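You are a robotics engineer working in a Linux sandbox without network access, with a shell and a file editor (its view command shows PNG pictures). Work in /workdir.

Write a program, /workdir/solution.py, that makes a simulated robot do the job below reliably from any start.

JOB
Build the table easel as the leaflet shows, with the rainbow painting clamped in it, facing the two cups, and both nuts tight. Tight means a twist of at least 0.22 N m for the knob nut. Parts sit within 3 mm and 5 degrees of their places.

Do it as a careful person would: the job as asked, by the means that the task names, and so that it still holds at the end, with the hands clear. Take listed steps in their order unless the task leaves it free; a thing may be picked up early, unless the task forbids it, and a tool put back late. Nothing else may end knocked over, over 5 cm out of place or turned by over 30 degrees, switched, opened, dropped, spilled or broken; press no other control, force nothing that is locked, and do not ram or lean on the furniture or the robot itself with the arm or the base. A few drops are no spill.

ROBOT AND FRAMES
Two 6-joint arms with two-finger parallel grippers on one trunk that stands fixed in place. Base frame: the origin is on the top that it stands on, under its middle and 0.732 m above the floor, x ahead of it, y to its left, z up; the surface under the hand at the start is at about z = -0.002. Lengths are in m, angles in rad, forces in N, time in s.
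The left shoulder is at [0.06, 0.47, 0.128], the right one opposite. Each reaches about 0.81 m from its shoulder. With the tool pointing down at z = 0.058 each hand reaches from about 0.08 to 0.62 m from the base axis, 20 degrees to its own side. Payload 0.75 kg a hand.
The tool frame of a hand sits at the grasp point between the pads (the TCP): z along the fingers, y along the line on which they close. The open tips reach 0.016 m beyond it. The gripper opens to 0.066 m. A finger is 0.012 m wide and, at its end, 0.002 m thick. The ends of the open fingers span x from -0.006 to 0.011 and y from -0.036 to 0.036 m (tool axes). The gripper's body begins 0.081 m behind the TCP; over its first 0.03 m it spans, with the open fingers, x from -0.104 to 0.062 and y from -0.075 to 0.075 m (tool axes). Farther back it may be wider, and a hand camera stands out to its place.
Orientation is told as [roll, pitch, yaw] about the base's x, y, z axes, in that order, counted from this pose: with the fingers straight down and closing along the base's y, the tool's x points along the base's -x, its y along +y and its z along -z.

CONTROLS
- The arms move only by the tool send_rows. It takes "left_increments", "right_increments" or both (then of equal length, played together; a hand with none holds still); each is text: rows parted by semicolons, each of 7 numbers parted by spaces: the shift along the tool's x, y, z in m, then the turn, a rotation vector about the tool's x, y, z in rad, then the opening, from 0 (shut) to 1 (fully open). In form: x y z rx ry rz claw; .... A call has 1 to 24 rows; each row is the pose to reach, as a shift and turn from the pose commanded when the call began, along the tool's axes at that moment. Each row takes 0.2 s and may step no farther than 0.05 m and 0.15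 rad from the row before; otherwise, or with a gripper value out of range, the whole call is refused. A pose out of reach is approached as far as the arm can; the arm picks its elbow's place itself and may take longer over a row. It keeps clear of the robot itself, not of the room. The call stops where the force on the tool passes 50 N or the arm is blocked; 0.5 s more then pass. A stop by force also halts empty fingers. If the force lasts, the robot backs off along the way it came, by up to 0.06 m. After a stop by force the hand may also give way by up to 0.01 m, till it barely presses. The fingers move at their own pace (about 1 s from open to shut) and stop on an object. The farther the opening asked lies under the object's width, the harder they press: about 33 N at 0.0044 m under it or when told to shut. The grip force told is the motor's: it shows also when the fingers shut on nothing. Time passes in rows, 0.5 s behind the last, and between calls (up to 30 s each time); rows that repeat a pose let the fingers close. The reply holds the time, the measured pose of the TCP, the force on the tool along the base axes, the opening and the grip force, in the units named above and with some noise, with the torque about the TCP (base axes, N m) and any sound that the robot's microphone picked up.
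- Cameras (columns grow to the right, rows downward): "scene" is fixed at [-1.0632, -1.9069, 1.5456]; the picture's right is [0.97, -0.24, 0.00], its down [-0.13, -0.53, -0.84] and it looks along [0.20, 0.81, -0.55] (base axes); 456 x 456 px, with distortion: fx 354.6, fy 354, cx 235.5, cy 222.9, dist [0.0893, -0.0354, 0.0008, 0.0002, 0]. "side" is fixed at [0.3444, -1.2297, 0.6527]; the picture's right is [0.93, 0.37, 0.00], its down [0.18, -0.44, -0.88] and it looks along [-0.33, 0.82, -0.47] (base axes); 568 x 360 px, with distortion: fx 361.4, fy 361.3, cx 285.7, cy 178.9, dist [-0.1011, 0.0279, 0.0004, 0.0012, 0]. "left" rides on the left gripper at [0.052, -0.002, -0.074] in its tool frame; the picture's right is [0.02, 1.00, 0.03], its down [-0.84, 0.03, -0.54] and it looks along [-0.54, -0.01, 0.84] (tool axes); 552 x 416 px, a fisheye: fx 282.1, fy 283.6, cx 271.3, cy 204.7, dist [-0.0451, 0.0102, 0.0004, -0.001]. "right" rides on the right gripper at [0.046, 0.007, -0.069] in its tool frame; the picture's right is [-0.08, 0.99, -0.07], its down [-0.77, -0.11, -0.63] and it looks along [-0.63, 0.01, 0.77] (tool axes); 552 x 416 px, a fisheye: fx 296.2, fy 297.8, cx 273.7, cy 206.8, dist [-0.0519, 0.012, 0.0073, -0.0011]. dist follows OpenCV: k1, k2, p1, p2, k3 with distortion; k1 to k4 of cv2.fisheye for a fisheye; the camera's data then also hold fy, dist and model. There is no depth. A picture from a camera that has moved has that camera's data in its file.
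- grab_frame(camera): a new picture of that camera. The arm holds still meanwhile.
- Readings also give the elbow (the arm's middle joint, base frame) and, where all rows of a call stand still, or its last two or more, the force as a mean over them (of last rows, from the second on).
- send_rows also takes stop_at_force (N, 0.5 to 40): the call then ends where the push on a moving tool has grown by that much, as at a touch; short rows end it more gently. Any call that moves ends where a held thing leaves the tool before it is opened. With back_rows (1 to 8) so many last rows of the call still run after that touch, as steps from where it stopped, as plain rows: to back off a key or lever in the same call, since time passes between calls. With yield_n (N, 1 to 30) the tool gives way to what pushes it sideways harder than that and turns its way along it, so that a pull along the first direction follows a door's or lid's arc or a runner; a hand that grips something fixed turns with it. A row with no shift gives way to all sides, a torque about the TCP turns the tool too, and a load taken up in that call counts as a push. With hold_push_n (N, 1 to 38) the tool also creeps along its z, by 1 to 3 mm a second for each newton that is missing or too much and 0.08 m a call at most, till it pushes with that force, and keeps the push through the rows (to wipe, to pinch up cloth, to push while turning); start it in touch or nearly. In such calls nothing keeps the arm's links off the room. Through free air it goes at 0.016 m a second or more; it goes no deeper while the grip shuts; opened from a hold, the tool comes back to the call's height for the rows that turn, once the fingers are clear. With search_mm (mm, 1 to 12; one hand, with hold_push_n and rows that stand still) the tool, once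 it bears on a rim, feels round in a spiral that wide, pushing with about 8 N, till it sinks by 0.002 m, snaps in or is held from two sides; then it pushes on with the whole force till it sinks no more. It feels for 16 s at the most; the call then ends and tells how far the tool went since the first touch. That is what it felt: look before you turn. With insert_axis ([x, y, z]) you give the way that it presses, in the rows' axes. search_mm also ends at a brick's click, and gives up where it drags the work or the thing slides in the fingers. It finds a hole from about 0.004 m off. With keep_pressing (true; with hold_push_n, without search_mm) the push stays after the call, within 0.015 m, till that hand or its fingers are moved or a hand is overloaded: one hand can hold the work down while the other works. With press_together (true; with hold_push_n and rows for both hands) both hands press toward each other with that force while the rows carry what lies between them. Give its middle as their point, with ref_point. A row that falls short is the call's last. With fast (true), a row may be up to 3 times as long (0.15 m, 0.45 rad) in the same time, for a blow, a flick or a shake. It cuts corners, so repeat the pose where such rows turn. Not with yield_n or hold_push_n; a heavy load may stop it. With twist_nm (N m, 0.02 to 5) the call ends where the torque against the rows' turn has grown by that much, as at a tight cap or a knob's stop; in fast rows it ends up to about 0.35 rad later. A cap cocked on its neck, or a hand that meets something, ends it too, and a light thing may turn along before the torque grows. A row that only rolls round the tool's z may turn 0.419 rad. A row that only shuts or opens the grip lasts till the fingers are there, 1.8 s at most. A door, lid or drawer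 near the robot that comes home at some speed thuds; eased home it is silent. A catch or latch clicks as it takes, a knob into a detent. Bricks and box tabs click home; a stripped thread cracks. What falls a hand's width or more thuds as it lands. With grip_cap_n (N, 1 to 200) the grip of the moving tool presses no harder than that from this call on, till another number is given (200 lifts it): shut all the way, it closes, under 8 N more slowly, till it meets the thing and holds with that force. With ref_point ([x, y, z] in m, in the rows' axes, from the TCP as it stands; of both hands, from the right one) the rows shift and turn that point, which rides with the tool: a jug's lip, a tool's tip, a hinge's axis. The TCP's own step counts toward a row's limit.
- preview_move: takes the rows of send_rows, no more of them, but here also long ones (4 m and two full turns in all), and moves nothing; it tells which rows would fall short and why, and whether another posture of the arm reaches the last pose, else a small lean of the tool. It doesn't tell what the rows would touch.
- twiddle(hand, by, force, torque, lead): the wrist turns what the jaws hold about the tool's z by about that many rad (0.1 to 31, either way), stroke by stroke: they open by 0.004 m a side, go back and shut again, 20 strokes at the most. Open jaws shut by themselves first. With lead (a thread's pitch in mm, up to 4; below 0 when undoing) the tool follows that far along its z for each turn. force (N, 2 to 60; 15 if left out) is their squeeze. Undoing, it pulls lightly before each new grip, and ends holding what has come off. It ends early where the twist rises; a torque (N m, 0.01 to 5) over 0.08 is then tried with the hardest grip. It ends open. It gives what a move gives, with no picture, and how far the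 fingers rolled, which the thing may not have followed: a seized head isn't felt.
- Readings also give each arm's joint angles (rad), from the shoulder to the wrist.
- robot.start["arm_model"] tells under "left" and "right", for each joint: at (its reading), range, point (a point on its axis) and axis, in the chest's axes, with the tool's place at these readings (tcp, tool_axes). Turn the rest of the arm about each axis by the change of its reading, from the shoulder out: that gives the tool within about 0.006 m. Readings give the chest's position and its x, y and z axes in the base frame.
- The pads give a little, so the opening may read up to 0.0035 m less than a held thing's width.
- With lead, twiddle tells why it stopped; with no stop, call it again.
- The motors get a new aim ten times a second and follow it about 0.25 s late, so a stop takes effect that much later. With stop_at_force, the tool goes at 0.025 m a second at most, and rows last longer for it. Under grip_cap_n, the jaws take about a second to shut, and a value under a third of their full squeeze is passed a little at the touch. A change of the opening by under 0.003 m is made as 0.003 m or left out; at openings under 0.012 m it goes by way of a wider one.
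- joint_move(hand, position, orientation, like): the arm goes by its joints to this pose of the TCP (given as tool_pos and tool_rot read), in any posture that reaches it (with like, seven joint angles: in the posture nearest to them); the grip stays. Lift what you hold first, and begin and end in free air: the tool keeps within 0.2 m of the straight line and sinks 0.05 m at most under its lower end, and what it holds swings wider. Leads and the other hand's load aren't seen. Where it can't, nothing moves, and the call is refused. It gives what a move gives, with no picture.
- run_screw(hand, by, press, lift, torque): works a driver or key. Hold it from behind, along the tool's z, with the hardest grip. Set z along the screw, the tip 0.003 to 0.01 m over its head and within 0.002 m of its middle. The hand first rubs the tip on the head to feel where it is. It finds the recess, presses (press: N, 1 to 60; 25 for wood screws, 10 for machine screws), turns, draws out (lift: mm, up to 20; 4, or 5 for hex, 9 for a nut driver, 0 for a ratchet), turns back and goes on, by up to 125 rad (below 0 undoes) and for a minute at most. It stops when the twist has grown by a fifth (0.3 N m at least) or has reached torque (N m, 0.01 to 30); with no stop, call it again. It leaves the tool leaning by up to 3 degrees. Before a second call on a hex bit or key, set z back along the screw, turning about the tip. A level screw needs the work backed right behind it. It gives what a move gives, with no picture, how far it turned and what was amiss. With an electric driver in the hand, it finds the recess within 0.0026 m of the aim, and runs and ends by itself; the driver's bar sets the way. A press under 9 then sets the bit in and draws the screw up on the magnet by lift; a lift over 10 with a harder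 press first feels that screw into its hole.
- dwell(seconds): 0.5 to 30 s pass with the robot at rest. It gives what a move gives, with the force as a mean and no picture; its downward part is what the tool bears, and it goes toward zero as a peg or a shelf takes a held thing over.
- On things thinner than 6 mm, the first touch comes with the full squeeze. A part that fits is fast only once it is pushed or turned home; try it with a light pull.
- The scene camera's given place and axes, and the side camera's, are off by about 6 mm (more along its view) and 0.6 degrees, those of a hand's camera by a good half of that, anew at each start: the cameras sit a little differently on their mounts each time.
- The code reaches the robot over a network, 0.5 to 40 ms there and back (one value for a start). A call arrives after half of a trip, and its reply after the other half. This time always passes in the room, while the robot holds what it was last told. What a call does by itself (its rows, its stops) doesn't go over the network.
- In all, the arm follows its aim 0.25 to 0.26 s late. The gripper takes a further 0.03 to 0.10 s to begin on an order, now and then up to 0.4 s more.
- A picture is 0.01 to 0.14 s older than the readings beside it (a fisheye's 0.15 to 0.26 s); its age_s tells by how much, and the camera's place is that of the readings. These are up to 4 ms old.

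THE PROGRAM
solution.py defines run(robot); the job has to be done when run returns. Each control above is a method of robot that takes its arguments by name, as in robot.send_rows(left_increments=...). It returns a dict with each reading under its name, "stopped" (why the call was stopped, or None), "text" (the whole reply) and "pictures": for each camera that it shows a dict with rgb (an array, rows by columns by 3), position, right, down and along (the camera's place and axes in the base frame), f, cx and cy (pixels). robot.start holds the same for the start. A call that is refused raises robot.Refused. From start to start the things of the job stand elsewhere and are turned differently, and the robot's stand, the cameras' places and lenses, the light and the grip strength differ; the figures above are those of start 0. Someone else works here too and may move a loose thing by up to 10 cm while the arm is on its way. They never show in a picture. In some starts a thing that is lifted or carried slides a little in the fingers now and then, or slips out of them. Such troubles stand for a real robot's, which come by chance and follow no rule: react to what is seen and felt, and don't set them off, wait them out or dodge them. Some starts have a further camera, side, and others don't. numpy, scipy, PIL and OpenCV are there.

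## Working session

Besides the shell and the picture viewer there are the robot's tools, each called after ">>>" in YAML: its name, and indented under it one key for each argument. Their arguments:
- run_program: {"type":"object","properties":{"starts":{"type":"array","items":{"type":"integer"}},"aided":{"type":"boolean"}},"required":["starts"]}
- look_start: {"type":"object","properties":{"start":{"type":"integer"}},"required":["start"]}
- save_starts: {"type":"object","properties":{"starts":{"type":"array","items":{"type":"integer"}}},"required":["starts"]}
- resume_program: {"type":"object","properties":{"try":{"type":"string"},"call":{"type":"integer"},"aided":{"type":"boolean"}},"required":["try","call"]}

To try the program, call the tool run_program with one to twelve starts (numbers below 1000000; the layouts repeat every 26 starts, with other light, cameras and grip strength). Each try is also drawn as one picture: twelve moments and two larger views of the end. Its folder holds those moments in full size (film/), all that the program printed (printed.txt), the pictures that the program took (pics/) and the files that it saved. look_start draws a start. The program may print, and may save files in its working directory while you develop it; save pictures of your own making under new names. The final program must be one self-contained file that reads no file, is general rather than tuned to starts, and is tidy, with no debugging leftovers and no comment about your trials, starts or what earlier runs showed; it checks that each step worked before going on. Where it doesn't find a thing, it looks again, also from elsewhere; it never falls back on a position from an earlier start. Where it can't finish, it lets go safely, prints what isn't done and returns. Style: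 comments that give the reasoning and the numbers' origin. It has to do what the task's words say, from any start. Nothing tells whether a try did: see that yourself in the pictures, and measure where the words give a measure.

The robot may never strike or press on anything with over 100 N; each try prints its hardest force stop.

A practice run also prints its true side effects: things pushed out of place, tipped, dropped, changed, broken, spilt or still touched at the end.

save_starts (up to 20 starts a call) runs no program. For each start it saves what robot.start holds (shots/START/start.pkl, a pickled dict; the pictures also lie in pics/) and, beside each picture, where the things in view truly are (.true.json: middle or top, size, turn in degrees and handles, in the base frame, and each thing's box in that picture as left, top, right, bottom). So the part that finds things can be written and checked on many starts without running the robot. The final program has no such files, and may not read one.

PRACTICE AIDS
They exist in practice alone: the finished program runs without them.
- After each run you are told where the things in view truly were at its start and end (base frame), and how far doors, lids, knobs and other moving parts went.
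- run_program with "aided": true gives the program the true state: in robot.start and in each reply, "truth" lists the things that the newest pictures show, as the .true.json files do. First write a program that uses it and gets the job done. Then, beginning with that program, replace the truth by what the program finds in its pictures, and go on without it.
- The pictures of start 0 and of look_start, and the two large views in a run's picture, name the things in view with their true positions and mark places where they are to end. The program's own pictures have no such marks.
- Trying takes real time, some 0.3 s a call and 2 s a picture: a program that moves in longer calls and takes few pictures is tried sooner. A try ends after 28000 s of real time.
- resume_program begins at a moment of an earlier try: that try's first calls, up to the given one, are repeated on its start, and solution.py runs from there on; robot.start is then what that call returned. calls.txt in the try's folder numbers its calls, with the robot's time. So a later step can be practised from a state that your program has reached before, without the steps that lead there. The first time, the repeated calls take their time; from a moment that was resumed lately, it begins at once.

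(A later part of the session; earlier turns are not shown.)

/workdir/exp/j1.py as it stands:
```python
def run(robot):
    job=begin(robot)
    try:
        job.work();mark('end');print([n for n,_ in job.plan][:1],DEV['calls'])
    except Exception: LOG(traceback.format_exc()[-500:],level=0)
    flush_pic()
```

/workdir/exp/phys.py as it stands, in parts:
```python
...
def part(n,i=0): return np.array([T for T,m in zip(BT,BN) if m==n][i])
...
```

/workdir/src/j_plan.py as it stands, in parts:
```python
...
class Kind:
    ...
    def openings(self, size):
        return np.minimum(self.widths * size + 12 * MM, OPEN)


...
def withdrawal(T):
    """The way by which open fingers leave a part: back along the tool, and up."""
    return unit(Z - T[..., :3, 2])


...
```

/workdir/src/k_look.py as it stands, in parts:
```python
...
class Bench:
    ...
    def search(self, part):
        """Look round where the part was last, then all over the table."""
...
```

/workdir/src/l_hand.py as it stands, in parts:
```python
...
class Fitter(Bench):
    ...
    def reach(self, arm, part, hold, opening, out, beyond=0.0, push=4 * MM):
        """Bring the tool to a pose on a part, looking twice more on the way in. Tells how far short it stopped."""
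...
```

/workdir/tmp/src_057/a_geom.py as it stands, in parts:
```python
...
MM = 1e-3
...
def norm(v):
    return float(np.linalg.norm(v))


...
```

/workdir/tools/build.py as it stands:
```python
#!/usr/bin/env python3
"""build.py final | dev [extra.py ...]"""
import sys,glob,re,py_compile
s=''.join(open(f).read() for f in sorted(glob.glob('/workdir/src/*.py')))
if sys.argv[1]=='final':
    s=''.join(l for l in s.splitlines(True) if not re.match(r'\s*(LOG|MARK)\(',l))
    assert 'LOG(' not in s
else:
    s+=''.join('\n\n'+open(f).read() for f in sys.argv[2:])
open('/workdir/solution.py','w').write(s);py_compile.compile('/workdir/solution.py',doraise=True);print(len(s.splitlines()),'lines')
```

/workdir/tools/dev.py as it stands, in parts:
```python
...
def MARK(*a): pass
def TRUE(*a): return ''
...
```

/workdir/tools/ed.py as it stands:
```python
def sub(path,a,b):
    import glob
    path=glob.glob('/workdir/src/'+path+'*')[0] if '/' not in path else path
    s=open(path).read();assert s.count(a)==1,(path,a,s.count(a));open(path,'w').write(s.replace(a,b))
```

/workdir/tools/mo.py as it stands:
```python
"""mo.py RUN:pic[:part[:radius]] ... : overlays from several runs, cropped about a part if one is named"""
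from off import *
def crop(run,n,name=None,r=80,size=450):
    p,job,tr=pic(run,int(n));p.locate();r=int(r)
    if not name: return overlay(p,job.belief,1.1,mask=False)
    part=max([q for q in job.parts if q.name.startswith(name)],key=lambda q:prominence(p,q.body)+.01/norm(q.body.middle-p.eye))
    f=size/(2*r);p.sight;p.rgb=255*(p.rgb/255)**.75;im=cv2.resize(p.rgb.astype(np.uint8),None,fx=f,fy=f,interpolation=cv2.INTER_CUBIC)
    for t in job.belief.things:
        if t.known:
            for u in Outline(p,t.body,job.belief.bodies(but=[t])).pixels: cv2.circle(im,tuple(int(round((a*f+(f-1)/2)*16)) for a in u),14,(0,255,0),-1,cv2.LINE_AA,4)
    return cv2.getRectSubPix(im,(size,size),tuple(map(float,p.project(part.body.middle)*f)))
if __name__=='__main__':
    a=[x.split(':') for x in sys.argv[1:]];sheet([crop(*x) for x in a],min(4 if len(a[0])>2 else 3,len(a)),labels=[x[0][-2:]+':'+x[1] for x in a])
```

```bash
cd /workdir && tools/lq 058_start140 1815 1862 | grep -v cand | cut -c1-130 | tail -8; echo;  tools/lq 058_start140 1940 1990 2 | grep -vE "cand|glide|fit [^c]|fit cl" | cut -c1-130 | tail -22; echo; tools/lq 058_start131 1325 1349 2 | grep -E "take|glide|gone" | tail -8;  tools/lq 058_start135 1400 1418 2 | grep -E "take|glide|gone" | tail -8; echo; tools/lq 058_start135 560 690 | grep -v cand | cut -c1-130
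```

```text
1825 look_at peg 0.93 [0.2 0.27 2. ] TRUE [-0.4 -0.5 0.9] tilt 88
1825 take right base [89.25 54. 15.06] [ 0. -0.5 -0.87] [ 0. -0.87 0.5 ]
1838 gone [-0.2 -0.85 -0.55 -6.06 1.81 -1.79] width 20.4
1852 stroke 7 -2.08 26.3 [ 0.39 0.51 13.29] TRUE [-0.4 -2.3 0.6] tilt 1
1856 TROUBLE the right arm finds no clear way

1940 fit cup 0.7 80 0.77 1.6
1940 fit cup 5 90 0.75 1.3
1940 fit cup 8 89 0.65 0.7
1944 fit cup 0.7 47 0.85 1.2
1957 fit cup 0.7 39 0.95 1.7
1966 fit cup 0.7 42 0.84 1.0
1982 entered 1.3 of 4.7
1983 blocked at [-0.39 0.79 -1.31 8.14 -2.86 0.21] [-1.6, -3.6, 7.8] 
1985 fit cup 0.7 109 0.55 3.3
1985 fit cup 5 121 0.91 1.4
1986 TROUBLE as it is held now, the cup can't be put in
1990 fit cup 0.7 119 0.89 0.8

1341 take right base [89.25 54. 14.31] [ 0. -0.26 -0.97] [ 0. -0.97 0.26]
1348 glide 8.0 [ 1.1 -1.3 -12.9 -2.7 1.1 0.2] [1.7, 18.2, -0.6]
1349 glide 16.0 [ 3.2 1.8 -9.1 14.1 -0.3 -1.5] [-1.1, 3.4, 1.7]
1349 gone [-0.69 1.55 20.61 14.06 -0.29 -1.52] width 32.9
1412 glide 8.0 [-2.1 0. -6.8 0.8 -4.9 3.5] [8.5, 9.2, -0.6]
1413 glide 16.0 [ -4.1 -0.7 -14.9 -0.2 -5.5 2.7] [9.3, 9.5, -0.8]
1414 glide 24.0 [ -4.9 0.4 -18.3 8.7 -3.8 2.2] [5.9, 5.7, 0.6]
1415 glide 26.0 [ -6.4 0.4 -20.8 6.5 -2.5 1.9] [4.3, 4.7, 0.2]
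1416 glide 28.0 [ -6.5 0.3 -21.4 6.3 -2.6 1.2] [4.0, 4.2, 0.4]
1417 glide 30.0 [ -6.2 0. -21.5 5. -4. 1.6] [0.5, 0.8, 1.1]
1418 glide 32.0 [ -6.3 -0.6 -22.1 2.2 -4.1 2.1] [-1.4, -2.2, 1.9]
1418 gone [ 1.43 0.07 6.92 2.23 -4.1 2.09] width 33.9

 565 gone [-0.1 0.61 -1.32 0.18 0.66 0.39] width 14.7
 581 fetch peg direct 0.69 by table 4.72 here 0.31 finish 0.23
 581 take right peg [ 6.26 0. -13. ] [-0.87 0. 0.5 ] [0.5 0. 0.87]
 595 gone [ 0.06 0.6 -0.36 1.42 -0.53 3.7 ] width 14.7
 620 entered 11.5 of 12.0
 621 short [7.03 0.3 1.36]
 629 look_at peg 0.42 [7.03 0. 0. ] TRUE [ 58.7 -42.8 -67.3] tilt 90
 632 look_at peg 0.42 [7.03 0. 0. ] TRUE [ 58.7 -42.8 -67.3] tilt 90
 640 look_at peg 0.42 [7.03 0. 0. ] TRUE [ 58.7 -42.8 -67.3] tilt 90
 644 look_at peg 0.42 [7.03 0. 0. ] TRUE [ 58.7 -42.8 -67.3] tilt 90
 644 TROUBLE the peg isn't in its place
 658 identified peg True [ 241.08 -114.6 7.97] [ 1. -0. -0.01] [([0.23, -0.11, 0.00], -85.0, 90)]
 658 fetch peg direct inf by table 4.78 here 0.48 finish 0.23
 658 take right peg [ 5.51 0. -13. ] [-0.97 0. -0.26] [-0.26 0. 0.97]
 667 gone [-0.47 -0.4 -0.22 3.58 -0.11 -2.28] width 14.3
 681 fetch peg direct 0.65 by table 4.38 here 0.36 finish 0.24
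 681 take right peg [ 5.51 0. -13. ] [-0.97 0. 0.26] [0.26 0. 0.97]
 690 gone [-0.5 1.26 0.66 4. 0.83 5.11] width 14.7
```

```bash
cd /workdir && for f in runs/0{45,55,58}_*/log.txt; do awk '/ take /{t=$0} / short /{if (t ~ /peg/) {sub(/.*short \[ */,""); printf "%.0f ", $1}}' $f; echo -n "| "; done; echo; tools/lg 058_start135 612 622 2 | grep -E "glide|miss" | cut -c1-110
```

```text
-1 -2 | | -1 -0 | -1 -1 | -1 -1 | -2 -1 | -0 -1 | | -0 -2 | -1 -1 | -1 -1 | -1 -1 | | | -2 -1 | -1 -1 | | 7 -1 -0 | | -0 -0 | | 
 612   glide 1.0 [ 0.3  0.3  0.1  1.  -1.1 -2.2] [-4.0, -4.5, 0.1]
 613   glide 4.0 [ 1.6  0.6 -1.4 -5.1 -1.1 -1.4] [-4.4, -9.9, 1.4]
 614   glide 6.0 [ 1.6  0.4 -1.3 -7.4  1.1 -3.3] [-4.6, -9.7, 0.8]
 615   glide 8.0 [ 1.4  2.7 -1.3 -7.8  3.5 -3.7] [-4.2, -8.9, 1.7]
 616   glide 10.0 [ 1.8  3.7 -0.4 -3.7  3.7 -6.3] [-2.4, -8.0, -0.1]
 617   glide 12.0 [ 0.7  6.4  0.3  0.5 -1.2 -3.8] [-3.2, -7.9, 0.1]
 618   glide 14.0 [ 1.1  6.8  0.   0.5 -1.2 -3.8] [-3.0, -9.9, 0.1]
 619   glide 16.0 [-1.1 10.3 -0.6  0.7 -0.4  6.3] [-2.8, -8.7, 1.2]
 620   glide 17.7 [-0.2 11.5  0.6  2.8 -2.2  2.1] [-1.3, -7.8, 0.9]
 621   glide 0.7 [ 0.3 -7.  -0.3  0.9 -0.   1.1] [-2.6, -9.5, 2.7]
```

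```bash
cd /workdir && cat > tmp/e.py <<'EOF'
from ed import sub
sub('h_','''            stands = len(trace) > 1 and gone''','''            stands = sent - trace[0][0] > 3.5 * MM and gone''')
sub('l_','''        short = self.reach(arm, part, hold, part.kind.openings(size)[grasp], withdrawal(part.T @ hold))
''','''        short = self.reach(arm, part, hold, part.kind.openings(size)[grasp], withdrawal(part.T @ hold),
                           push=(8 if part is self.base else 4) * MM)
''')
sub('k_','''for margin in (20 * MM, 12 * MM, 5 * MM):''','''for margin in (20 * MM, 12 * MM, 5 * MM, 4 * MM, 3 * MM):''')
EOF
tools/py tmp/e.py; python3 tools/build.py dev tools/hooks.py exp/j1.py; rm -rf runs/0{38,42,43}_*/pics; python3 -c "
for l in (6,12,13,17): print(130+l,end=' ')"
```

```text
2799 lines
136 142 143 147 
```

>>> run_program:
  starts: [138,150,134,136,142,143,147]
  aided: true

```text
start 138: the program ran to its end; ended at 3809 s after 3127 calls; force stops 2, the hardest at 59 N; side effects: none; picture: runs/059_start138/film.png
truly, at the start (base frame, m): easel base middle [0.38, 0.09, 0.014], turned -99.0 degrees; upright middle [0.382, 0.336, 0.023], turned 114.0 degrees; upright middle [0.429, 0.343, 0.022], turned -92.0 degrees; ledge peg middle [0.264, -0.222, 0.012], turned -16.0 degrees; ledge peg middle [0.292, -0.113, 0.012], turned 172.0 degrees; foot rail middle [0.116, -0.12, 0.005], turned 89.0 degrees; ledge middle [0.248, 0.387, 0.012], turned 59.0 degrees; rainbow painting middle [0.508, 0.27, 0.005], turned -83.0 degrees; clamp bar middle [0.314, -0.45, 0.004], turned -154.0 degrees; head rail middle [0.132, -0.344, 0.003], turned 9.0 degrees; steel cup middle [0.272, -0.338, 0.011], turned 128.0 degrees; steel cup middle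 [0.469, -0.302, 0.011], turned -93.0 degrees; knob nut middle [0.181, -0.064, 0.004], turned 115.0 degrees; knob nut middle [0.191, 0.155, 0.004], turned -90.0 degrees; peg board middle [0.287, -0.137, 0.002], turned 74.0 degrees; clamp rest middle [0.39, -0.215, 0.003], turned -102.0 degrees
truly, at the end (base frame, m): easel base middle [0.247, -0.004, 0.014], turned -88.0 degrees; upright middle [0.264, 0.055, 0.123], turned -88.0 degrees; upright middle [0.268, -0.062, 0.123], turned -88.0 degrees; ledge peg middle [0.269, -0.074, 0.068], turned -16.0 degrees; ledge peg middle [0.264, 0.067, 0.068], turned -161.0 degrees; foot rail middle [0.267, -0.003, 0.039], turned -88.0 degrees; ledge middle [0.254, -0.004, 0.091], turned -88.0 degrees; rainbow painting middle [0.247, -0.007, 0.137], turned -88.0 degrees; clamp bar middle [0.252, -0.003, 0.187], turned -88.0 degrees; head rail middle [0.265, -0.003, 0.222], turned -89.0 degrees; steel cup middle [0.192, 0.032, 0.017], turned -139.0 degrees; steel cup middle [0.195, -0.044, 0.017], turned -4.0 degrees; knob nut middle [0.267, -0.062, 0.234], turned 157.0 degrees; knob nut middle [0.263, 0.055, 0.234], turned -103.0 degrees; drive roller middle [0.338, -0.648, 0.019], turned -31.0 degrees; top block middle [0.18, -0.598, 0.007], turned -100.0 degrees
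Setback (fit the clamp bar): the right arm was stopped: out of reach.
Setback (fit the cups): something is in the right hand's way.
Setback (fit the cups): the right arm was stopped: stopped in row 15 (right hand): the force on the tool passed its limit at 59 N (the readings are from after the stop); the commanded pose is now the measured one.
Setback (fit the cups): the fingers didn't close on the cup.
Setback (fit the cups): the right arm was stopped: stopped in row 16 (right hand): the force on the tool passed its limit at 50 N (the readings are from after the stop); the commanded pose is now the measured one.
[] 3127

start 150: the program ran to its end; ended at 3120 s after 2305 calls; force stops 0; side effects: none; picture: runs/059_start150/film.png
truly, at the start (base frame, m): easel base middle [0.328, 0.061, 0.015], turned -67.0 degrees; upright middle [0.292, 0.394, 0.023], turned 167.0 degrees; upright middle [0.361, 0.393, 0.016], turned 131.0 degrees; ledge peg middle [0.228, 0.428, 0.013], turned 169.0 degrees; ledge peg middle [0.213, 0.348, 0.013], turned -11.0 degrees; foot rail middle [0.19, -0.288, 0.005], turned 94.0 degrees; ledge middle [0.302, -0.235, 0.013], turned -92.0 degrees; rainbow painting middle [0.449, 0.251, 0.005], turned -68.0 degrees; clamp bar middle [0.383, -0.236, 0.012], turned -86.0 degrees; head rail middle [0.569, -0.367, 0.003], turned -169.0 degrees; steel cup middle [0.344, -0.455, 0.012], turned -7.0 degrees; steel cup middle [0.206, -0.473, 0.012], turned -163.0 degrees; knob nut middle [0.14, 0.18, 0.004], turned 0.0 degrees; knob nut middle [0.15, 0.011, 0.004], turned -21.0 degrees; clamp rest middle [0.384, -0.217, 0.004], turned -91.0 degrees; leaflet middle [0.561, -0.028, 0.13], turned -90.0 degrees
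truly, at the end (base frame, m): easel base middle [0.238, 0.009, 0.015], turned -87.0 degrees; upright middle [0.255, 0.071, 0.128], turned -87.0 degrees; upright middle [0.26, -0.052, 0.128], turned -87.0 degrees; ledge peg middle [0.255, 0.084, 0.071], turned 14.0 degrees; ledge peg middle [0.262, -0.064, 0.072], turned 3.0 degrees; foot rail middle [0.258, 0.01, 0.041], turned -87.0 degrees; ledge middle [0.245, 0.009, 0.095], turned -87.0 degrees; rainbow painting middle [0.238, 0.009, 0.143], turned -87.0 degrees; clamp bar middle [0.244, 0.009, 0.195], turned -87.0 degrees; head rail middle [0.257, 0.01, 0.231], turned -87.0 degrees; steel cup middle [0.18, 0.046, 0.018], turned 151.0 degrees; steel cup middle [0.184, -0.032, 0.018], turned 20.0 degrees; knob nut middle [0.254, 0.071, 0.244], turned -137.0 degrees; knob nut middle [0.259, -0.052, 0.244], turned -47.0 degrees; top block middle [0.231, -0.587, 0.008], turned -106.0 degrees; spacer block middle [0.276, -0.688, 0.013], turned -119.0 degrees
[] 2305

start 134: the program ran to its end; ended at 2884 s after 1632 calls; force stops 0; side effects: none; picture: runs/059_start134/film.png
truly, at the start (base frame, m): easel base middle [0.373, 0.023, 0.015], turned -90.0 degrees; upright middle [0.274, 0.321, 0.024], turned 9.0 degrees; upright middle [0.341, 0.333, 0.024], turned 21.0 degrees; ledge peg middle [0.151, 0.37, 0.012], turned -39.0 degrees; ledge peg middle [0.098, 0.305, 0.012], turned 140.0 degrees; foot rail middle [0.084, -0.159, 0.005], turned -153.0 degrees; ledge middle [0.342, -0.207, 0.013], turned -94.0 degrees; rainbow painting middle [0.525, 0.28, 0.058], turned 106.0 degrees; clamp bar middle [0.424, -0.197, 0.01], turned -88.0 degrees; head rail middle [0.294, -0.392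, 0.003], turned -169.0 degrees; steel cup middle [0.493, -0.345, 0.012], turned 36.0 degrees; steel cup middle [0.174, -0.269, 0.012], turned 176.0 degrees; knob nut middle [0.108, -0.004, 0.004], turned -44.0 degrees; knob nut middle [0.227, 0.034, 0.004], turned -20.0 degrees; clamp rest middle [0.454, -0.203, 0.002], turned -81.0 degrees; leaflet middle [0.599, -0.035, 0.126], turned -84.0 degrees
truly, at the end (base frame, m): easel base middle [0.245, 0.013, 0.015], turned -93.0 degrees; upright middle [0.262, -0.053, 0.136], turned -93.0 degrees; upright middle [0.27, 0.077, 0.136], turned -93.0 degrees; ledge peg middle [0.272, 0.091, 0.076], turned 164.0 degrees; ledge peg middle [0.262, -0.067, 0.076], turned 176.0 degrees; foot rail middle [0.267, 0.011, 0.043], turned -93.0 degrees; ledge middle [0.253, 0.013, 0.1], turned -93.0 degrees; rainbow painting middle [0.245, 0.012, 0.152], turned -93.0 degrees; clamp bar middle [0.251, 0.013, 0.208], turned -93.0 degrees; head rail middle [0.264, 0.012, 0.246], turned 86.0 degrees; steel cup middle [0.184, -0.026, 0.018], turned -147.0 degrees; steel cup middle [0.188, 0.058, 0.018], turned -87.0 degrees; knob nut middle [0.261, -0.053, 0.26], turned -27.0 degrees; knob nut middle [0.269, 0.077, 0.26], turned 176.0 degrees; top block middle [0.278, -0.604, 0.006], turned -93.0 degrees; drive roller middle [0.42, -0.719, 0.018], turned 151.0 degrees
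Setback (fit the pegs): the fingers didn't close on the peg.
Setback (fit the cups): as it is held now, the cup can't be put in.
[] 1632

start 136: the program ran to its end; ended at 2852 s after 1571 calls; force stops 0; side effects: none; picture: runs/059_start136/film.png
truly, at the start (base frame, m): easel base middle [0.409, 0.115, 0.012], turned -91.0 degrees; upright middle [0.352, 0.415, 0.018], turned 3.0 degrees; upright middle [0.426, 0.393, 0.018], turned 175.0 degrees; ledge peg middle [0.252, 0.494, 0.009], turned -176.0 degrees; ledge peg middle [0.258, 0.412, 0.009], turned 4.0 degrees; foot rail middle [0.357, -0.3, 0.001], turned 18.0 degrees; ledge middle [0.225, -0.212, 0.01], turned 169.0 degrees; rainbow painting middle [0.505, 0.334, 0.055], turned 87.0 degrees; clamp bar middle [0.44, -0.105, 0.007], turned -97.0 degrees; head rail middle [0.286, -0.4, -0.001], turned -165.0 degrees; steel cup middle [0.346, -0.128, 0.009], turned 40.0 degrees; steel cup middle [0.19, -0.12, 0.009], turned -156.0 degrees; knob nut middle [0.21, 0.252, 0.0], turned 166.0 degrees; knob nut middle [0.222, 0.148, 0.0], turned -141.0 degrees; clamp rest middle [0.436, -0.116, -0.001], turned -97.0 degrees; leaflet middle [0.622, 0.021, 0.129], turned -92.0 degrees
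truly, at the end (base frame, m): easel base middle [0.242, 0.009, 0.012], turned -90.0 degrees; upright middle [0.262, 0.075, 0.134], turned -90.0 degrees; upright middle [0.263, -0.057, 0.134], turned -90.0 degrees; ledge peg middle [0.263, 0.088, 0.073], turned 2.0 degrees; ledge peg middle [0.263, -0.07, 0.073], turned 179.0 degrees; foot rail middle [0.264, 0.009, 0.039], turned -90.0 degrees; ledge middle [0.249, 0.009, 0.098], turned -90.0 degrees; rainbow painting middle [0.241, 0.006, 0.149], turned -90.0 degrees; clamp bar middle [0.247, 0.009, 0.205], turned -90.0 degrees; head rail middle [0.261, 0.009, 0.245], turned 90.0 degrees; steel cup middle [0.182, -0.033, 0.015], turned -97.0 degrees; steel cup middle [0.181, 0.051, 0.015], turned 84.0 degrees; knob nut middle [0.261, -0.057, 0.258], turned -121.0 degrees; knob nut middle [0.261, 0.075, 0.258], turned 48.0 degrees; top block middle [0.256, -0.535, 0.003], turned -89.0 degrees; spacer block middle [0.217, -0.643, 0.007], turned -118.0 degrees
Setback (fit the foot rail): the right arm was stopped: out of reach.
Setback (fit the foot rail): the right arm was stopped: out of reach.
[] 1571

start 142: the program ran to its end; ended at 2875 s after 2007 calls; force stops 0; side effects: none; picture: runs/059_start142/film.png
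truly, at the start (base frame, m): easel base middle [0.413, 0.028, 0.011], turned -72.0 degrees; upright middle [0.328, 0.3, 0.018], turned -75.0 degrees; upright middle [0.379, 0.316, 0.018], turned -75.0 degrees; foot rail middle [0.526, -0.405, 0.001], turned -147.0 degrees; ledge middle [0.333, -0.429, 0.009], turned -131.0 degrees; rainbow painting middle [0.482, 0.321, 0.049], turned -111.0 degrees; clamp bar middle [0.668, -0.312, 0.0], turned 106.0 degrees; head rail middle [0.172, -0.123, -0.001], turned 89.0 degrees; steel cup middle [0.288, -0.113, 0.008], turned 59.0 degrees; steel cup middle [0.489, -0.318, 0.008], turned -20.0 degrees; knob nut middle [0.229, 0.028, 0.0], turned 24.0 degrees; knob nut middle [0.236, -0.053, 0.0], turned -84.0 degrees; clamp rest middle [0.447, -0.179, -0.001], turned 117.0 degrees; leaflet middle [0.627, 0.028, 0.126], turned -84.0 degrees; upright board middle [0.356, 0.319, 0.002], turned -75.0 degrees; slotted block middle [0.482, 0.321, 0.003], turned -111.0 degrees
truly, at the end (base frame, m): easel base middle [0.242, 0.005, 0.011], turned -93.0 degrees; upright middle [0.258, -0.053, 0.118], turned -93.0 degrees; upright middle [0.263, 0.063, 0.118], turned -93.0 degrees; ledge peg middle [0.265, 0.075, 0.064], turned 2.0 degrees; ledge peg middle [0.257, -0.065, 0.064], turned 172.0 degrees; foot rail middle [0.261, 0.005, 0.035], turned -93.0 degrees; ledge middle [0.249, 0.005, 0.086], turned -93.0 degrees; rainbow painting middle [0.242, 0.006, 0.132], turned -93.0 degrees; clamp bar middle [0.247, 0.006, 0.181], turned -93.0 degrees; head rail middle [0.26, 0.004, 0.216], turned -93.0 degrees; steel cup middle [0.191, 0.045, 0.013], turned -51.0 degrees; steel cup middle [0.187, -0.03, 0.013], turned -162.0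 degrees; knob nut middle [0.262, 0.063, 0.228], turned 30.0 degrees; knob nut middle [0.257, -0.053, 0.228], turned 104.0 degrees; top block middle [0.354, -0.582, 0.004], turned -32.0 degrees; drive roller middle [0.445, -0.644, 0.015], turned -170.0 degrees
Setback (fit the pegs): the fingers didn't close on the peg.
[] 2007

start 143: the program ran to its end; ended at 3387 s after 2326 calls; force stops 0; side effects: none; picture: runs/059_start143/film.png
truly, at the start (base frame, m): easel base middle [0.135, 0.178, 0.015], turned -1.0 degrees; upright middle [0.281, 0.477, 0.024], turned 156.0 degrees; upright middle [0.348, 0.444, 0.022], turned -107.0 degrees; ledge peg middle [0.355, -0.299, 0.013], turned 51.0 degrees; ledge peg middle [0.399, -0.335, 0.013], turned 33.0 degrees; foot rail middle [0.216, 0.462, 0.005], turned 71.0 degrees; ledge middle [0.175, -0.262, 0.013], turned -31.0 degrees; rainbow painting middle [0.5, 0.341, 0.046], turned -74.0 degrees; clamp bar middle [0.338, -0.054, 0.009], turned -76.0 degrees; head rail middle [0.13, -0.11, 0.003], turned 144.0 degrees; steel cup middle [0.174, 0.028, 0.012], turned 19.0 degrees; steel cup middle [0.292, -0.207, 0.012], turned 91.0 degrees; knob nut middle [0.356, 0.1, 0.004], turned 117.0 degrees; knob nut middle [0.332, 0.25, 0.004], turned 59.0 degrees; clamp rest middle [0.391, -0.027, 0.004], turned -80.0 degrees; leaflet middle [0.583, 0.047, 0.127], turned -90.0 degrees
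truly, at the end (base frame, m): easel base middle [0.232, -0.006, 0.015], turned -93.0 degrees; upright middle [0.253, 0.051, 0.123], turned -92.0 degrees; upright middle [0.248, -0.065, 0.123], turned -93.0 degrees; ledge peg middle [0.255, 0.063, 0.069], turned 1.0 degrees; ledge peg middle [0.248, -0.077, 0.069], turned 177.0 degrees; foot rail middle [0.252, -0.007, 0.039], turned 87.0 degrees; ledge middle [0.239, -0.006, 0.091], turned -93.0 degrees; rainbow painting middle [0.232, -0.007, 0.137], turned -93.0 degrees; clamp bar middle [0.237, -0.006, 0.187], turned -93.0 degrees; head rail middle [0.248, -0.007, 0.221], turned -93.0 degrees; steel cup middle [0.181, 0.033, 0.018], turned 65.0 degrees; steel cup middle [0.178, -0.041, 0.018], turned -76.0 degrees; knob nut middle [0.247, -0.065, 0.234], turned 47.0 degrees; knob nut middle [0.252, 0.052, 0.234], turned 70.0 degrees; drive roller middle [0.336, -0.609, 0.019], turned -166.0 degrees; spacer block middle [0.252, -0.593, 0.013], turned -109.0 degrees
Setback (fit the uprights): the upright slipped out of the left hand.
Setback (fit the foot rail): the left arm was stopped: out of reach.
Setback (fit the clamp bar): the clamp bar slipped out of the right hand.
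[] 2326

start 147: the program ran to its end; ended at 2669 s after 1502 calls; force stops 0; side effects: none; picture: runs/059_start147/film.png
truly, at the start (base frame, m): easel base middle [0.363, 0.074, 0.014], turned -4.0 degrees; upright middle [0.336, 0.405, 0.023], turned 176.0 degrees; upright middle [0.385, 0.405, 0.023], turned 171.0 degrees; ledge peg middle [0.255, 0.436, 0.012], turned -177.0 degrees; ledge peg middle [0.26, 0.352, 0.012], turned 3.0 degrees; foot rail middle [0.519, -0.336, 0.004], turned 173.0 degrees; ledge middle [0.278, -0.195, 0.012], turned -174.0 degrees; rainbow painting middle [0.529, 0.336, 0.055], turned 87.0 degrees; clamp bar middle [0.448, -0.162, 0.009], turned -81.0 degrees; head rail middle [0.229, -0.348, 0.002], turned -83.0 degrees; steel cup middle [0.186, -0.042, 0.011], turned 80.0 degrees; steel cup middle [0.28, -0.26, 0.011], turned -107.0 degrees; knob nut middle [0.214, 0.075, 0.003], turned -118.0 degrees; knob nut middle [0.112, 0.354, 0.003], turned 17.0 degrees; peg board middle [0.26, 0.351, 0.002], turned -87.0 degrees; slotted block middle [0.529, 0.336, 0.006], turned -93.0 degrees
truly, at the end (base frame, m): easel base middle [0.249, -0.004, 0.014], turned -90.0 degrees; upright middle [0.27, -0.066, 0.129], turned -90.0 degrees; upright middle [0.269, 0.058, 0.129], turned -90.0 degrees; ledge peg middle [0.27, 0.071, 0.072], turned 14.0 degrees; ledge peg middle [0.271, -0.078, 0.072], turned 178.0 degrees; foot rail middle [0.27, -0.004, 0.04], turned 90.0 degrees; ledge middle [0.257, -0.004, 0.095], turned -90.0 degrees; rainbow painting middle [0.249, -0.004, 0.144], turned -90.0 degrees; clamp bar middle [0.255, -0.004, 0.197], turned -90.0 degrees; head rail middle [0.268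, -0.005, 0.234], turned 91.0 degrees; steel cup middle [0.191, 0.036, 0.017], turned -38.0 degrees; steel cup middle [0.193, -0.043, 0.017], turned 13.0 degrees; knob nut middle [0.268, -0.066, 0.247], turned 130.0 degrees; knob nut middle [0.268, 0.058, 0.247], turned -7.0 degrees; top block middle [0.295, -0.547, 0.006], turned -84.0 degrees; drive roller middle [0.395, -0.586, 0.018], turned 150.0 degrees
[] 1502
```

```bash
cd /workdir; cat > tools/fin <<'EOF'
#!/bin/bash
# fin RUN : true offsets at the last check
for d in /workdir/runs/$1*; do echo -n "$(basename $d): "; awk '/MARK check the finished/{on=1} on&&/look_at/' $d/log.txt | python3 -c "
import sys,re,numpy as np
o=[]
for l in sys.stdin:
    m=re.search(r'look_at (\D+) [\d.]+ \[(.*?)\] TRUE \[(.*?)\] tilt (\w+)',l)
    if m:
        v=np.array(m[3].split(),float);t=int(m[4]);t=min(t%90,90-t%90)
        if np.linalg.norm(v)>1.5 or t>2: o.append('%s %s t%d (est %s)'%(m[1],v,t,' '.join(m[2].split())))
print('; '.join(o))"; done
EOF
chmod +x tools/fin; tools/fin 059; tools/fin 058; grep -n "TROUBLE" runs/059_start138/log.txt | cut -c1-60; grep -h "out of reach," runs/059_*/log.txt | cut -c1-230
```

```text
059_start134: nut [-0.  -2.6  1.4] t1 (est 0.46 0.06 0.24); nut [-0.1 -1.4  1.4] t1 (est 0.65 0.39 0.46); head rail [ 0. -3.  1.] t1 (est 0.93 0.88 0.7); clamp bar [-0.3 -2.4  1.9] t2 (est 0.44 0.55 0.74); peg [ 0.8 -0.9  1.2] t0 (est 0.83 0.07 0.62); peg [-1.1  0.8  1.2] t3 (est 0.5 0.11 2.5); upright [-0.1 -1.6  0.3] t1 (est 0.07 0.02 0.54)
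059_start136: nut [ 0.3 -3.3  0.1] t1 (est 0.46 0.26 3.29); nut [-0.3 -3.3  0.1] t1 (est 0.9 0.21 0.48); head rail [ 0.  -3.3  0.9] t1 (est 0.86 0.81 0.58); clamp bar [ 0.  -3.5  0.1] t2 (est 0.34 0.13 1.01); painting [ 3.  -2.1 -0.8] t2 (est -0.08 0.51 1.61); ledge [ 0.  -1.5  0.1] t2 (est -0.03 0.22 1.58); upright [-0.3 -2.3  0.1] t1 (est 0.1 0.07 0.57)
059_start138: nut [ 0.1 -1.9  0.8] t1 (est 0.16 0.16 3.26); nut [ 0.2 -1.8  0.8] t1 (est 0.81 0.13 0.72); head rail [-0.4 -1.8  1. ] t1 (est 0.76 0.2 0.82); clamp bar [-0.8 -2.5  1. ] t1 (est 0.41 0.69 0.51); painting [ 3.  -1.   0.2] t1 (est -0.36 0.86 1.3); peg [ 0.3 -0.3  0.1] t3 (est 0.07 0.05 1.46); peg [ 0.  -0.4  0.1] t3 (est 0.25 0.25 3.29)
059_start142: nut [-0.8 -1.6  0.1] t1 (est 0.73 0.38 0.57); nut [-1.  -2.7  0.1] t1 (est 0.79 0.1 0.85); head rail [ 0.1 -1.6  0.2] t1 (est 0.84 0.57 1.2); clamp bar [-1.3 -2.5 -0.2] t2 (est 0.46 0.54 0.85); peg [-0.5 -1.  -0.3] t3 (est 0.32 0.07 2.62); peg [-1.5 -0.3 -0.3] t3 (est 0.34 0.12 3.08); upright [-1.  -1.7 -0.5] t1 (est 0.07 0.01 0.33)
059_start143: cup [0.2 1.5 0.2] t0 (est -0.09 0.1 2.04); nut [-0.1 -1.7  0.9] t1 (est 0.48 0.31 2.07); nut [-0.7 -2.8  0.9] t1 (est 0.87 0.02 0.45); head rail [ 0.2 -3.7  0.1] t1 (est 1.13 0.51 0.18); clamp bar [-0.3 -2.5  0.9] t2 (est 0.29 0.1 0.82); upright [ 0.3 -1.8 -0.1] t1 (est 0.06 0.02 0.49)
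059_start147: nut [ 0. -2.  1.] t1 (est 0.8 0.12 0.6); nut [ 0. -2.  1.] t1 (est 0.88 0.2 1.63); head rail [ 1. -2.  1.] t1 (est 0.72 0.81 0.35); clamp bar [ 0. -2.  1.] t2 (est 0.52 0.15 0.98)
059_start150: nut [ 0.9 -2.9  0.5] t1 (est 0.62 0.21 0.7); nut [-0.  -1.5  0.5] t1 (est 1.1 0.1 0.61); head rail [-0.  -1.7  0.3] t1 (est 0.67 0.33 0.98); clamp bar [ 0.3 -1.9  0.7] t2 (est 0.07 0.31 0.7); upright [ 1.  -1.9 -0.3] t1 (est 0.02 0.08 0.49)
058_start130: nut [ 0.7 -2.1  1. ] t1 (est 0.6 0.43 0.98); nut [-0.3 -2.5  1. ] t1 (est 0.71 0.26 1.17); head rail [-0.2 -3.3  0.6] t1 (est 0.65 0.54 0.72); clamp bar [ 0.6 -2.7  0.5] t2 (est 0.3 0.29 0.65); painting [ 2.1 -1.8 -0.1] t2 (est -0.16 2.82 1.34); painting [ 2.1 -1.8 -0.1] t2 (est 0.12 2.35 0.99); upright [-0.3 -1.5 -0.5] t1 (est 0.06 0.04 0.3)
058_start131: nut [ 0.5 -2.5  2. ] t1 (est 1.17 0.33 0.26); nut [-0.3 -2.3  2. ] t1 (est 0.75 0.11 0.66); head rail [ 0.6 -3.4  1.6] t1 (est 0.41 0.45 0.3); clamp bar [ 0.2 -1.8  1.5] t2 (est 0.74 0.03 1.44); upright [ 0.6 -1.5  0.5] t1 (est 0.05 0.18 0.36)
058_start134: 
058_start135: nut [ 0.2 -1.4  0.8] t0 (est 0.61 0.41 0.91); clamp bar [-0.5 -1.   1.1] t1 (est 0.38 0.28 0.38); painting [ 1.  -1.1  0.3] t1 (est 0.02 1.72 1.4)
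058_start138: 
058_start140: nut [ 0.8 -3.   0.6] t1 (est 0.51 0.05 0.49); nut [-0.  -2.7  0.6] t1 (est 0.63 0.28 0.51); head rail [ 1.  -3.2  0.9] t1 (est 0.52 0.61 0.39); clamp bar [ 0.  -3.5  1.1] t2 (est 0.57 0.41 1.49); painting [-0.7 -2.2 -0.5] t2 (est -0.21 0.96 1.49); peg [ 0.8 -1.1  0.9] t1 (est 0.2 0.1 1.7); upright [ 0.5 -2.  -0.3] t1 (est 0.06 0.07 0.62); upright [-0.3 -1.7 -0.3] t1 (est 0.48 0.4 0.81)
058_start150: 
1769:1|1586 TROUBLE the right arm was stopped: out of reach
3084:1|2721 TROUBLE something is in the right hand's way
3159:1|2738 TROUBLE the right arm was stopped: stopped in ro
3331:1|2854 TROUBLE the fingers didn't close on the cup
3374:1|2864 TROUBLE the right arm was stopped: stopped in ro
1| 235 SAID send_rows ["right hand out of reach, approached as far as the arm can: row 13 (row 13: the arm would meet the robot's body; short by 0.013 m and 0.105 rad)"] None
1| 255 SAID send_rows ["right hand out of reach, approached as far as the arm can: row 15 (row 15: the arm would meet the robot's body; short by 0.01 m and 0.122 rad)"] None
1|1586 SAID send_rows ["right hand out of reach, approached as far as the arm can: row 1 (row 1: the arm would meet the robot's body; short by 0.004 m and 0.0 rad)"] None
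1| 552 SAID send_rows ["left hand out of reach, approached as far as the arm can: row 4 (row 4: the arm would meet the robot's body; short by 0.004 m and 0.122 rad)"] None
```

```bash
cd /workdir && for d in runs/0{45,55,58,59}_*; do echo -n "$(basename $d|cut -c1-3,10-) "; grep "look_at painting" $d/log.txt | sed -E 's/.*painting [0-9.]+ \[ *[-0-9.]+ +([0-9.]+) .*TRUE \[ *([-0-9.]+) .*/\2(\1)/' | tr '\n' ' '; echo -n "| "; done; echo; n=$(grep "look_at painting" runs/059_start136/log.txt | head -1 | cut -c3-6); tools/lg 059_start136 $((n-50)) $n 2 | grep -vE "fit [^p]|fit peg|cand" | cut -c1-120
```

```text
045112 | 045114 | 045119 1.(0.49) 1.(1.97) | 045124 | 045127 1.(0.58) 0.(0.37) 0.(0.45) | 045128 0.9(1.52) 1.(0.29) | 045129 1.(1.62) 0.(0.61) | 05510 | 055112 1.5(1.76) 1.2(2.47) | 055114 -0.9(0.6) -1.(0.29) | 055119 3.(2.28) 3.(1.96) | 055124 -2.(1.67) | 05520 | 0558 | 058130 2.(1.94) 2.1(2.82) 2.1(2.35) | 058131 -1.1(1.9) -1.(1.4) | 058134 | 058135 1.(0.99) 1.(1.72) | 058138 | 058140 -1.8(0.85) -0.7(0.96) | 058150 | 059134 0.(0.62) 1.(7.95) 1.(1.09) | 059136 2.(2.21) 3.(0.51) | 059138 1.9(3.41) 1.9(1.39) 3.(0.86) | 059142 1.(0.98) -1.(0.58) -1.(0.91) | 059143 1.(0.84) 1.(0.33) | 059147 -0.(0.71) 0.(0.45) 0.(1.23) | 059150 0.(0.71) 0.(3.89) 0.(0.58) | 
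 649   glide 1.0 [-2.   0.2  1.5 -3.6  1.4 -1.5] [3.4, -5.4, 1.4]
 650   glide 4.0 [-1.6 -0.   0.1 -5.  -0.2 -0.7] [2.0, -4.8, 0.6]
 651   glide 6.0 [-1.6  0.1 -1.8 -4.1 -0.4 -2.1] [3.0, -6.2, 1.4]
 652   glide 8.0 [-1.8  0.5 -1.9 -2.2 -0.3 -5.2] [1.0, -1.9, 0.1]
 653   glide 10.0 [-1.6  0.1 -1.8 -4.  -1.7 -6.9] [0.2, -1.9, 1.7]
 653 entered 1.8 of 5.3
 654 PIC 112 right
 654 blocked at [-3.7  -0.05 -1.76 -4.04 -1.66 -6.93] [0.2, -1.9, 1.7] 
 656 PIC 113 left
 656   fit painting 0.7 104 0.99 2.2
 656 insert miss 3.5 3.5 doubt 0.98
 658 settle 2 0.4 0.2
 661 PIC 114 right
 661   fit painting 0.7 194 0.82 2.8
 661 insert miss 2.4 3.3 doubt 0.63
 664 settle 3 0.2 0.1
 667 PIC 115 right
 667   fit painting 0.7 111 0.6 3.2
 667   fit painting 5 82 0.79 1.3
 667 insert miss 5.2 1.7 doubt 1.61
 670 settle 3 0.3 0.7
 674 PIC 116 right
 674   fit painting 0.7 174 0.89 2.3
 674 insert miss 5.2 0.5 doubt 0.6
 675 settle 1 0.4 0.3
 677 PIC 117 right
 677   fit painting 0.7 210 0.89 2.4
 677 insert miss 0.5 0.5 doubt 0.56
 678   glide -2.2 [-1.5 -0.6  1.7 -9.1  3.2  0.5] [4.4, -9.7, 1.3]
 679   glide 0.8 [-1.4  0.1  1.5 -5.6  2.6  0.3] [1.5, -4.8, 0.4]
 680   glide 3.8 [-1.4  0.3 -1.2 -4.5  2.2 -1.9] [2.4, -8.0, 2.0]
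 681   glide 6.8 [-1.2 -0.1 -1.7 -6.2  0.3 -5.4] [1.8, -4.7, 2.1]
 682   glide 8.8 [-0.9 -0.3 -3.7 -7.5 -2.2 -7.5] [1.9, -5.0, 1.1]
 683   glide 10.4 [-0.4  1.4 -5.1  1.3 -4.9 -7.8] [0.2, 0.1, -2.0]
 683 entered 5.1 of 5.3
 684   glide 12.4 [  0.8   2.  -12.7  10.5   9.7   1.9] [-4.1, 4.8, -3.0]
 685   glide 14.4 [  1.4   0.6 -12.7   6.    7.3   1.3] [-2.4, 2.6, 0.5]
 686   glide 16.5 [  2.5  -1.  -13.3   1.3   1.1   2. ] [-1.0, 0.2, 2.4]
 687   glide 18.0 [  2.1  -1.6 -17.1  -0.9  -1.1   1.3] [0.5, -2.4, 2.3]
 687 entered 17.1 of 14.8
 688   glide 1.9 [ 0.7 -1.9  0.  -3.2 -6.7  2. ] [2.6, -5.8, 6.8]
 689   glide 3.4 [ 0.7 -1.7  0.1 -5.  -7.5  2.2] [1.7, -4.1, 7.1]
 690   glide 4.9 [-0.9 -1.4 -0.9 -8.5 -6.9  1.1] [2.9, -6.7, 8.3]
 690 short [-0.81  1.85 11.  ]
 699 PIC 118 left
 699   fit painting 0.1 118 0.52 1.8
 699   fit painting 3 119 0.49 1.4
 699   fit painting 0.1 118 0.52 1.8
 699   fit painting 3 119 0.49 1.4
 699   fit painting 0.1 118 0.52 1.8
 699   fit painting 3 119 0.49 1.4
 699   fit painting 0.1 166 0.37 1.9
 699   fit painting 3 208 0.46 1.3
 699   fit painting 0.1 226 0.44 3.1
 699   fit painting 3 231 0.48 3.6
 699   fit painting 0.1 222 0.27 2.5
 699   fit painting 3 221 0.25 2.1
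 699 look_at painting 0.52 [-0.    2.21  1.03] TRUE [ 2.  -1.2 -0.8] tilt 2
```

```bash
cd /workdir && a=""; for s in 136 138 134; do for n in $(awk '/PIC/{p=$3; if ($2=="PIC") p=$3; else p=$4} /look_at painting/{print p}' runs/059_start$s/log.txt); do a="$a 059_start$s:$n:painting:170"; done; done; echo $a; tools/py tools/mo.py $a; grep -n "PAINTING\b" src/d_parts.py; sed -n 1,53p src/d_parts.py | grep -n "LEDGE\|CLAMP_BAR" -A3 | head -20
```

```text
059_start136:118:painting:170 059_start136:240:painting:170 059_start138:148:painting:170 059_start138:149:painting:170 059_start138:339:painting:170 059_start134:109:painting:170 059_start134:235:painting:170 059_start134:236:painting:170
36:PAINTING = Shape([box(63.5, 7.8, 51, BLACK), box(63.5, (7.8, 8), 51, PALE), box(63.5, (-8, -7.8), (34, 51), BLACK)]
34:LEDGE = Shape([box(84, (-11, 14), (0, 32), WOOD), box(84, (-40, -11), (0, 14), WOOD),
35-               box(84, (-40, -29), (14, 21), WOOD)], slots(10.5, 7.5, (0, 32)))
36-PAINTING = Shape([box(63.5, 7.8, 51, BLACK), box(63.5, (7.8, 8), 51, PALE), box(63.5, (-8, -7.8), (34, 51), BLACK)]
37-                 + [box(x, (-8, -7.8), (-51, 34), hue)
--
39:CLAMP_BAR = Shape([box(84, (-40, 14), (0, 12), RED), box(30, (-40, -35), (-10, 0), RED)], slots(11, 8, (0, 12)))
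40-HEAD_RAIL = Shape([box(80, 13, 6, WOOD)], [rod((x, 0, 0), [(-6, 4.3), (6, 4.3)]) for x in POSTS])
41-NUT = Shape([rod(0, [(-3, 15.2), (7, 15.2)], BLACK, sides=36), rod(0, [(-7, 6.5), (-3, 6.5)], BLACK)],
42-            [rod(0, [(-7, 3.2), (7, 3.2)])])
```

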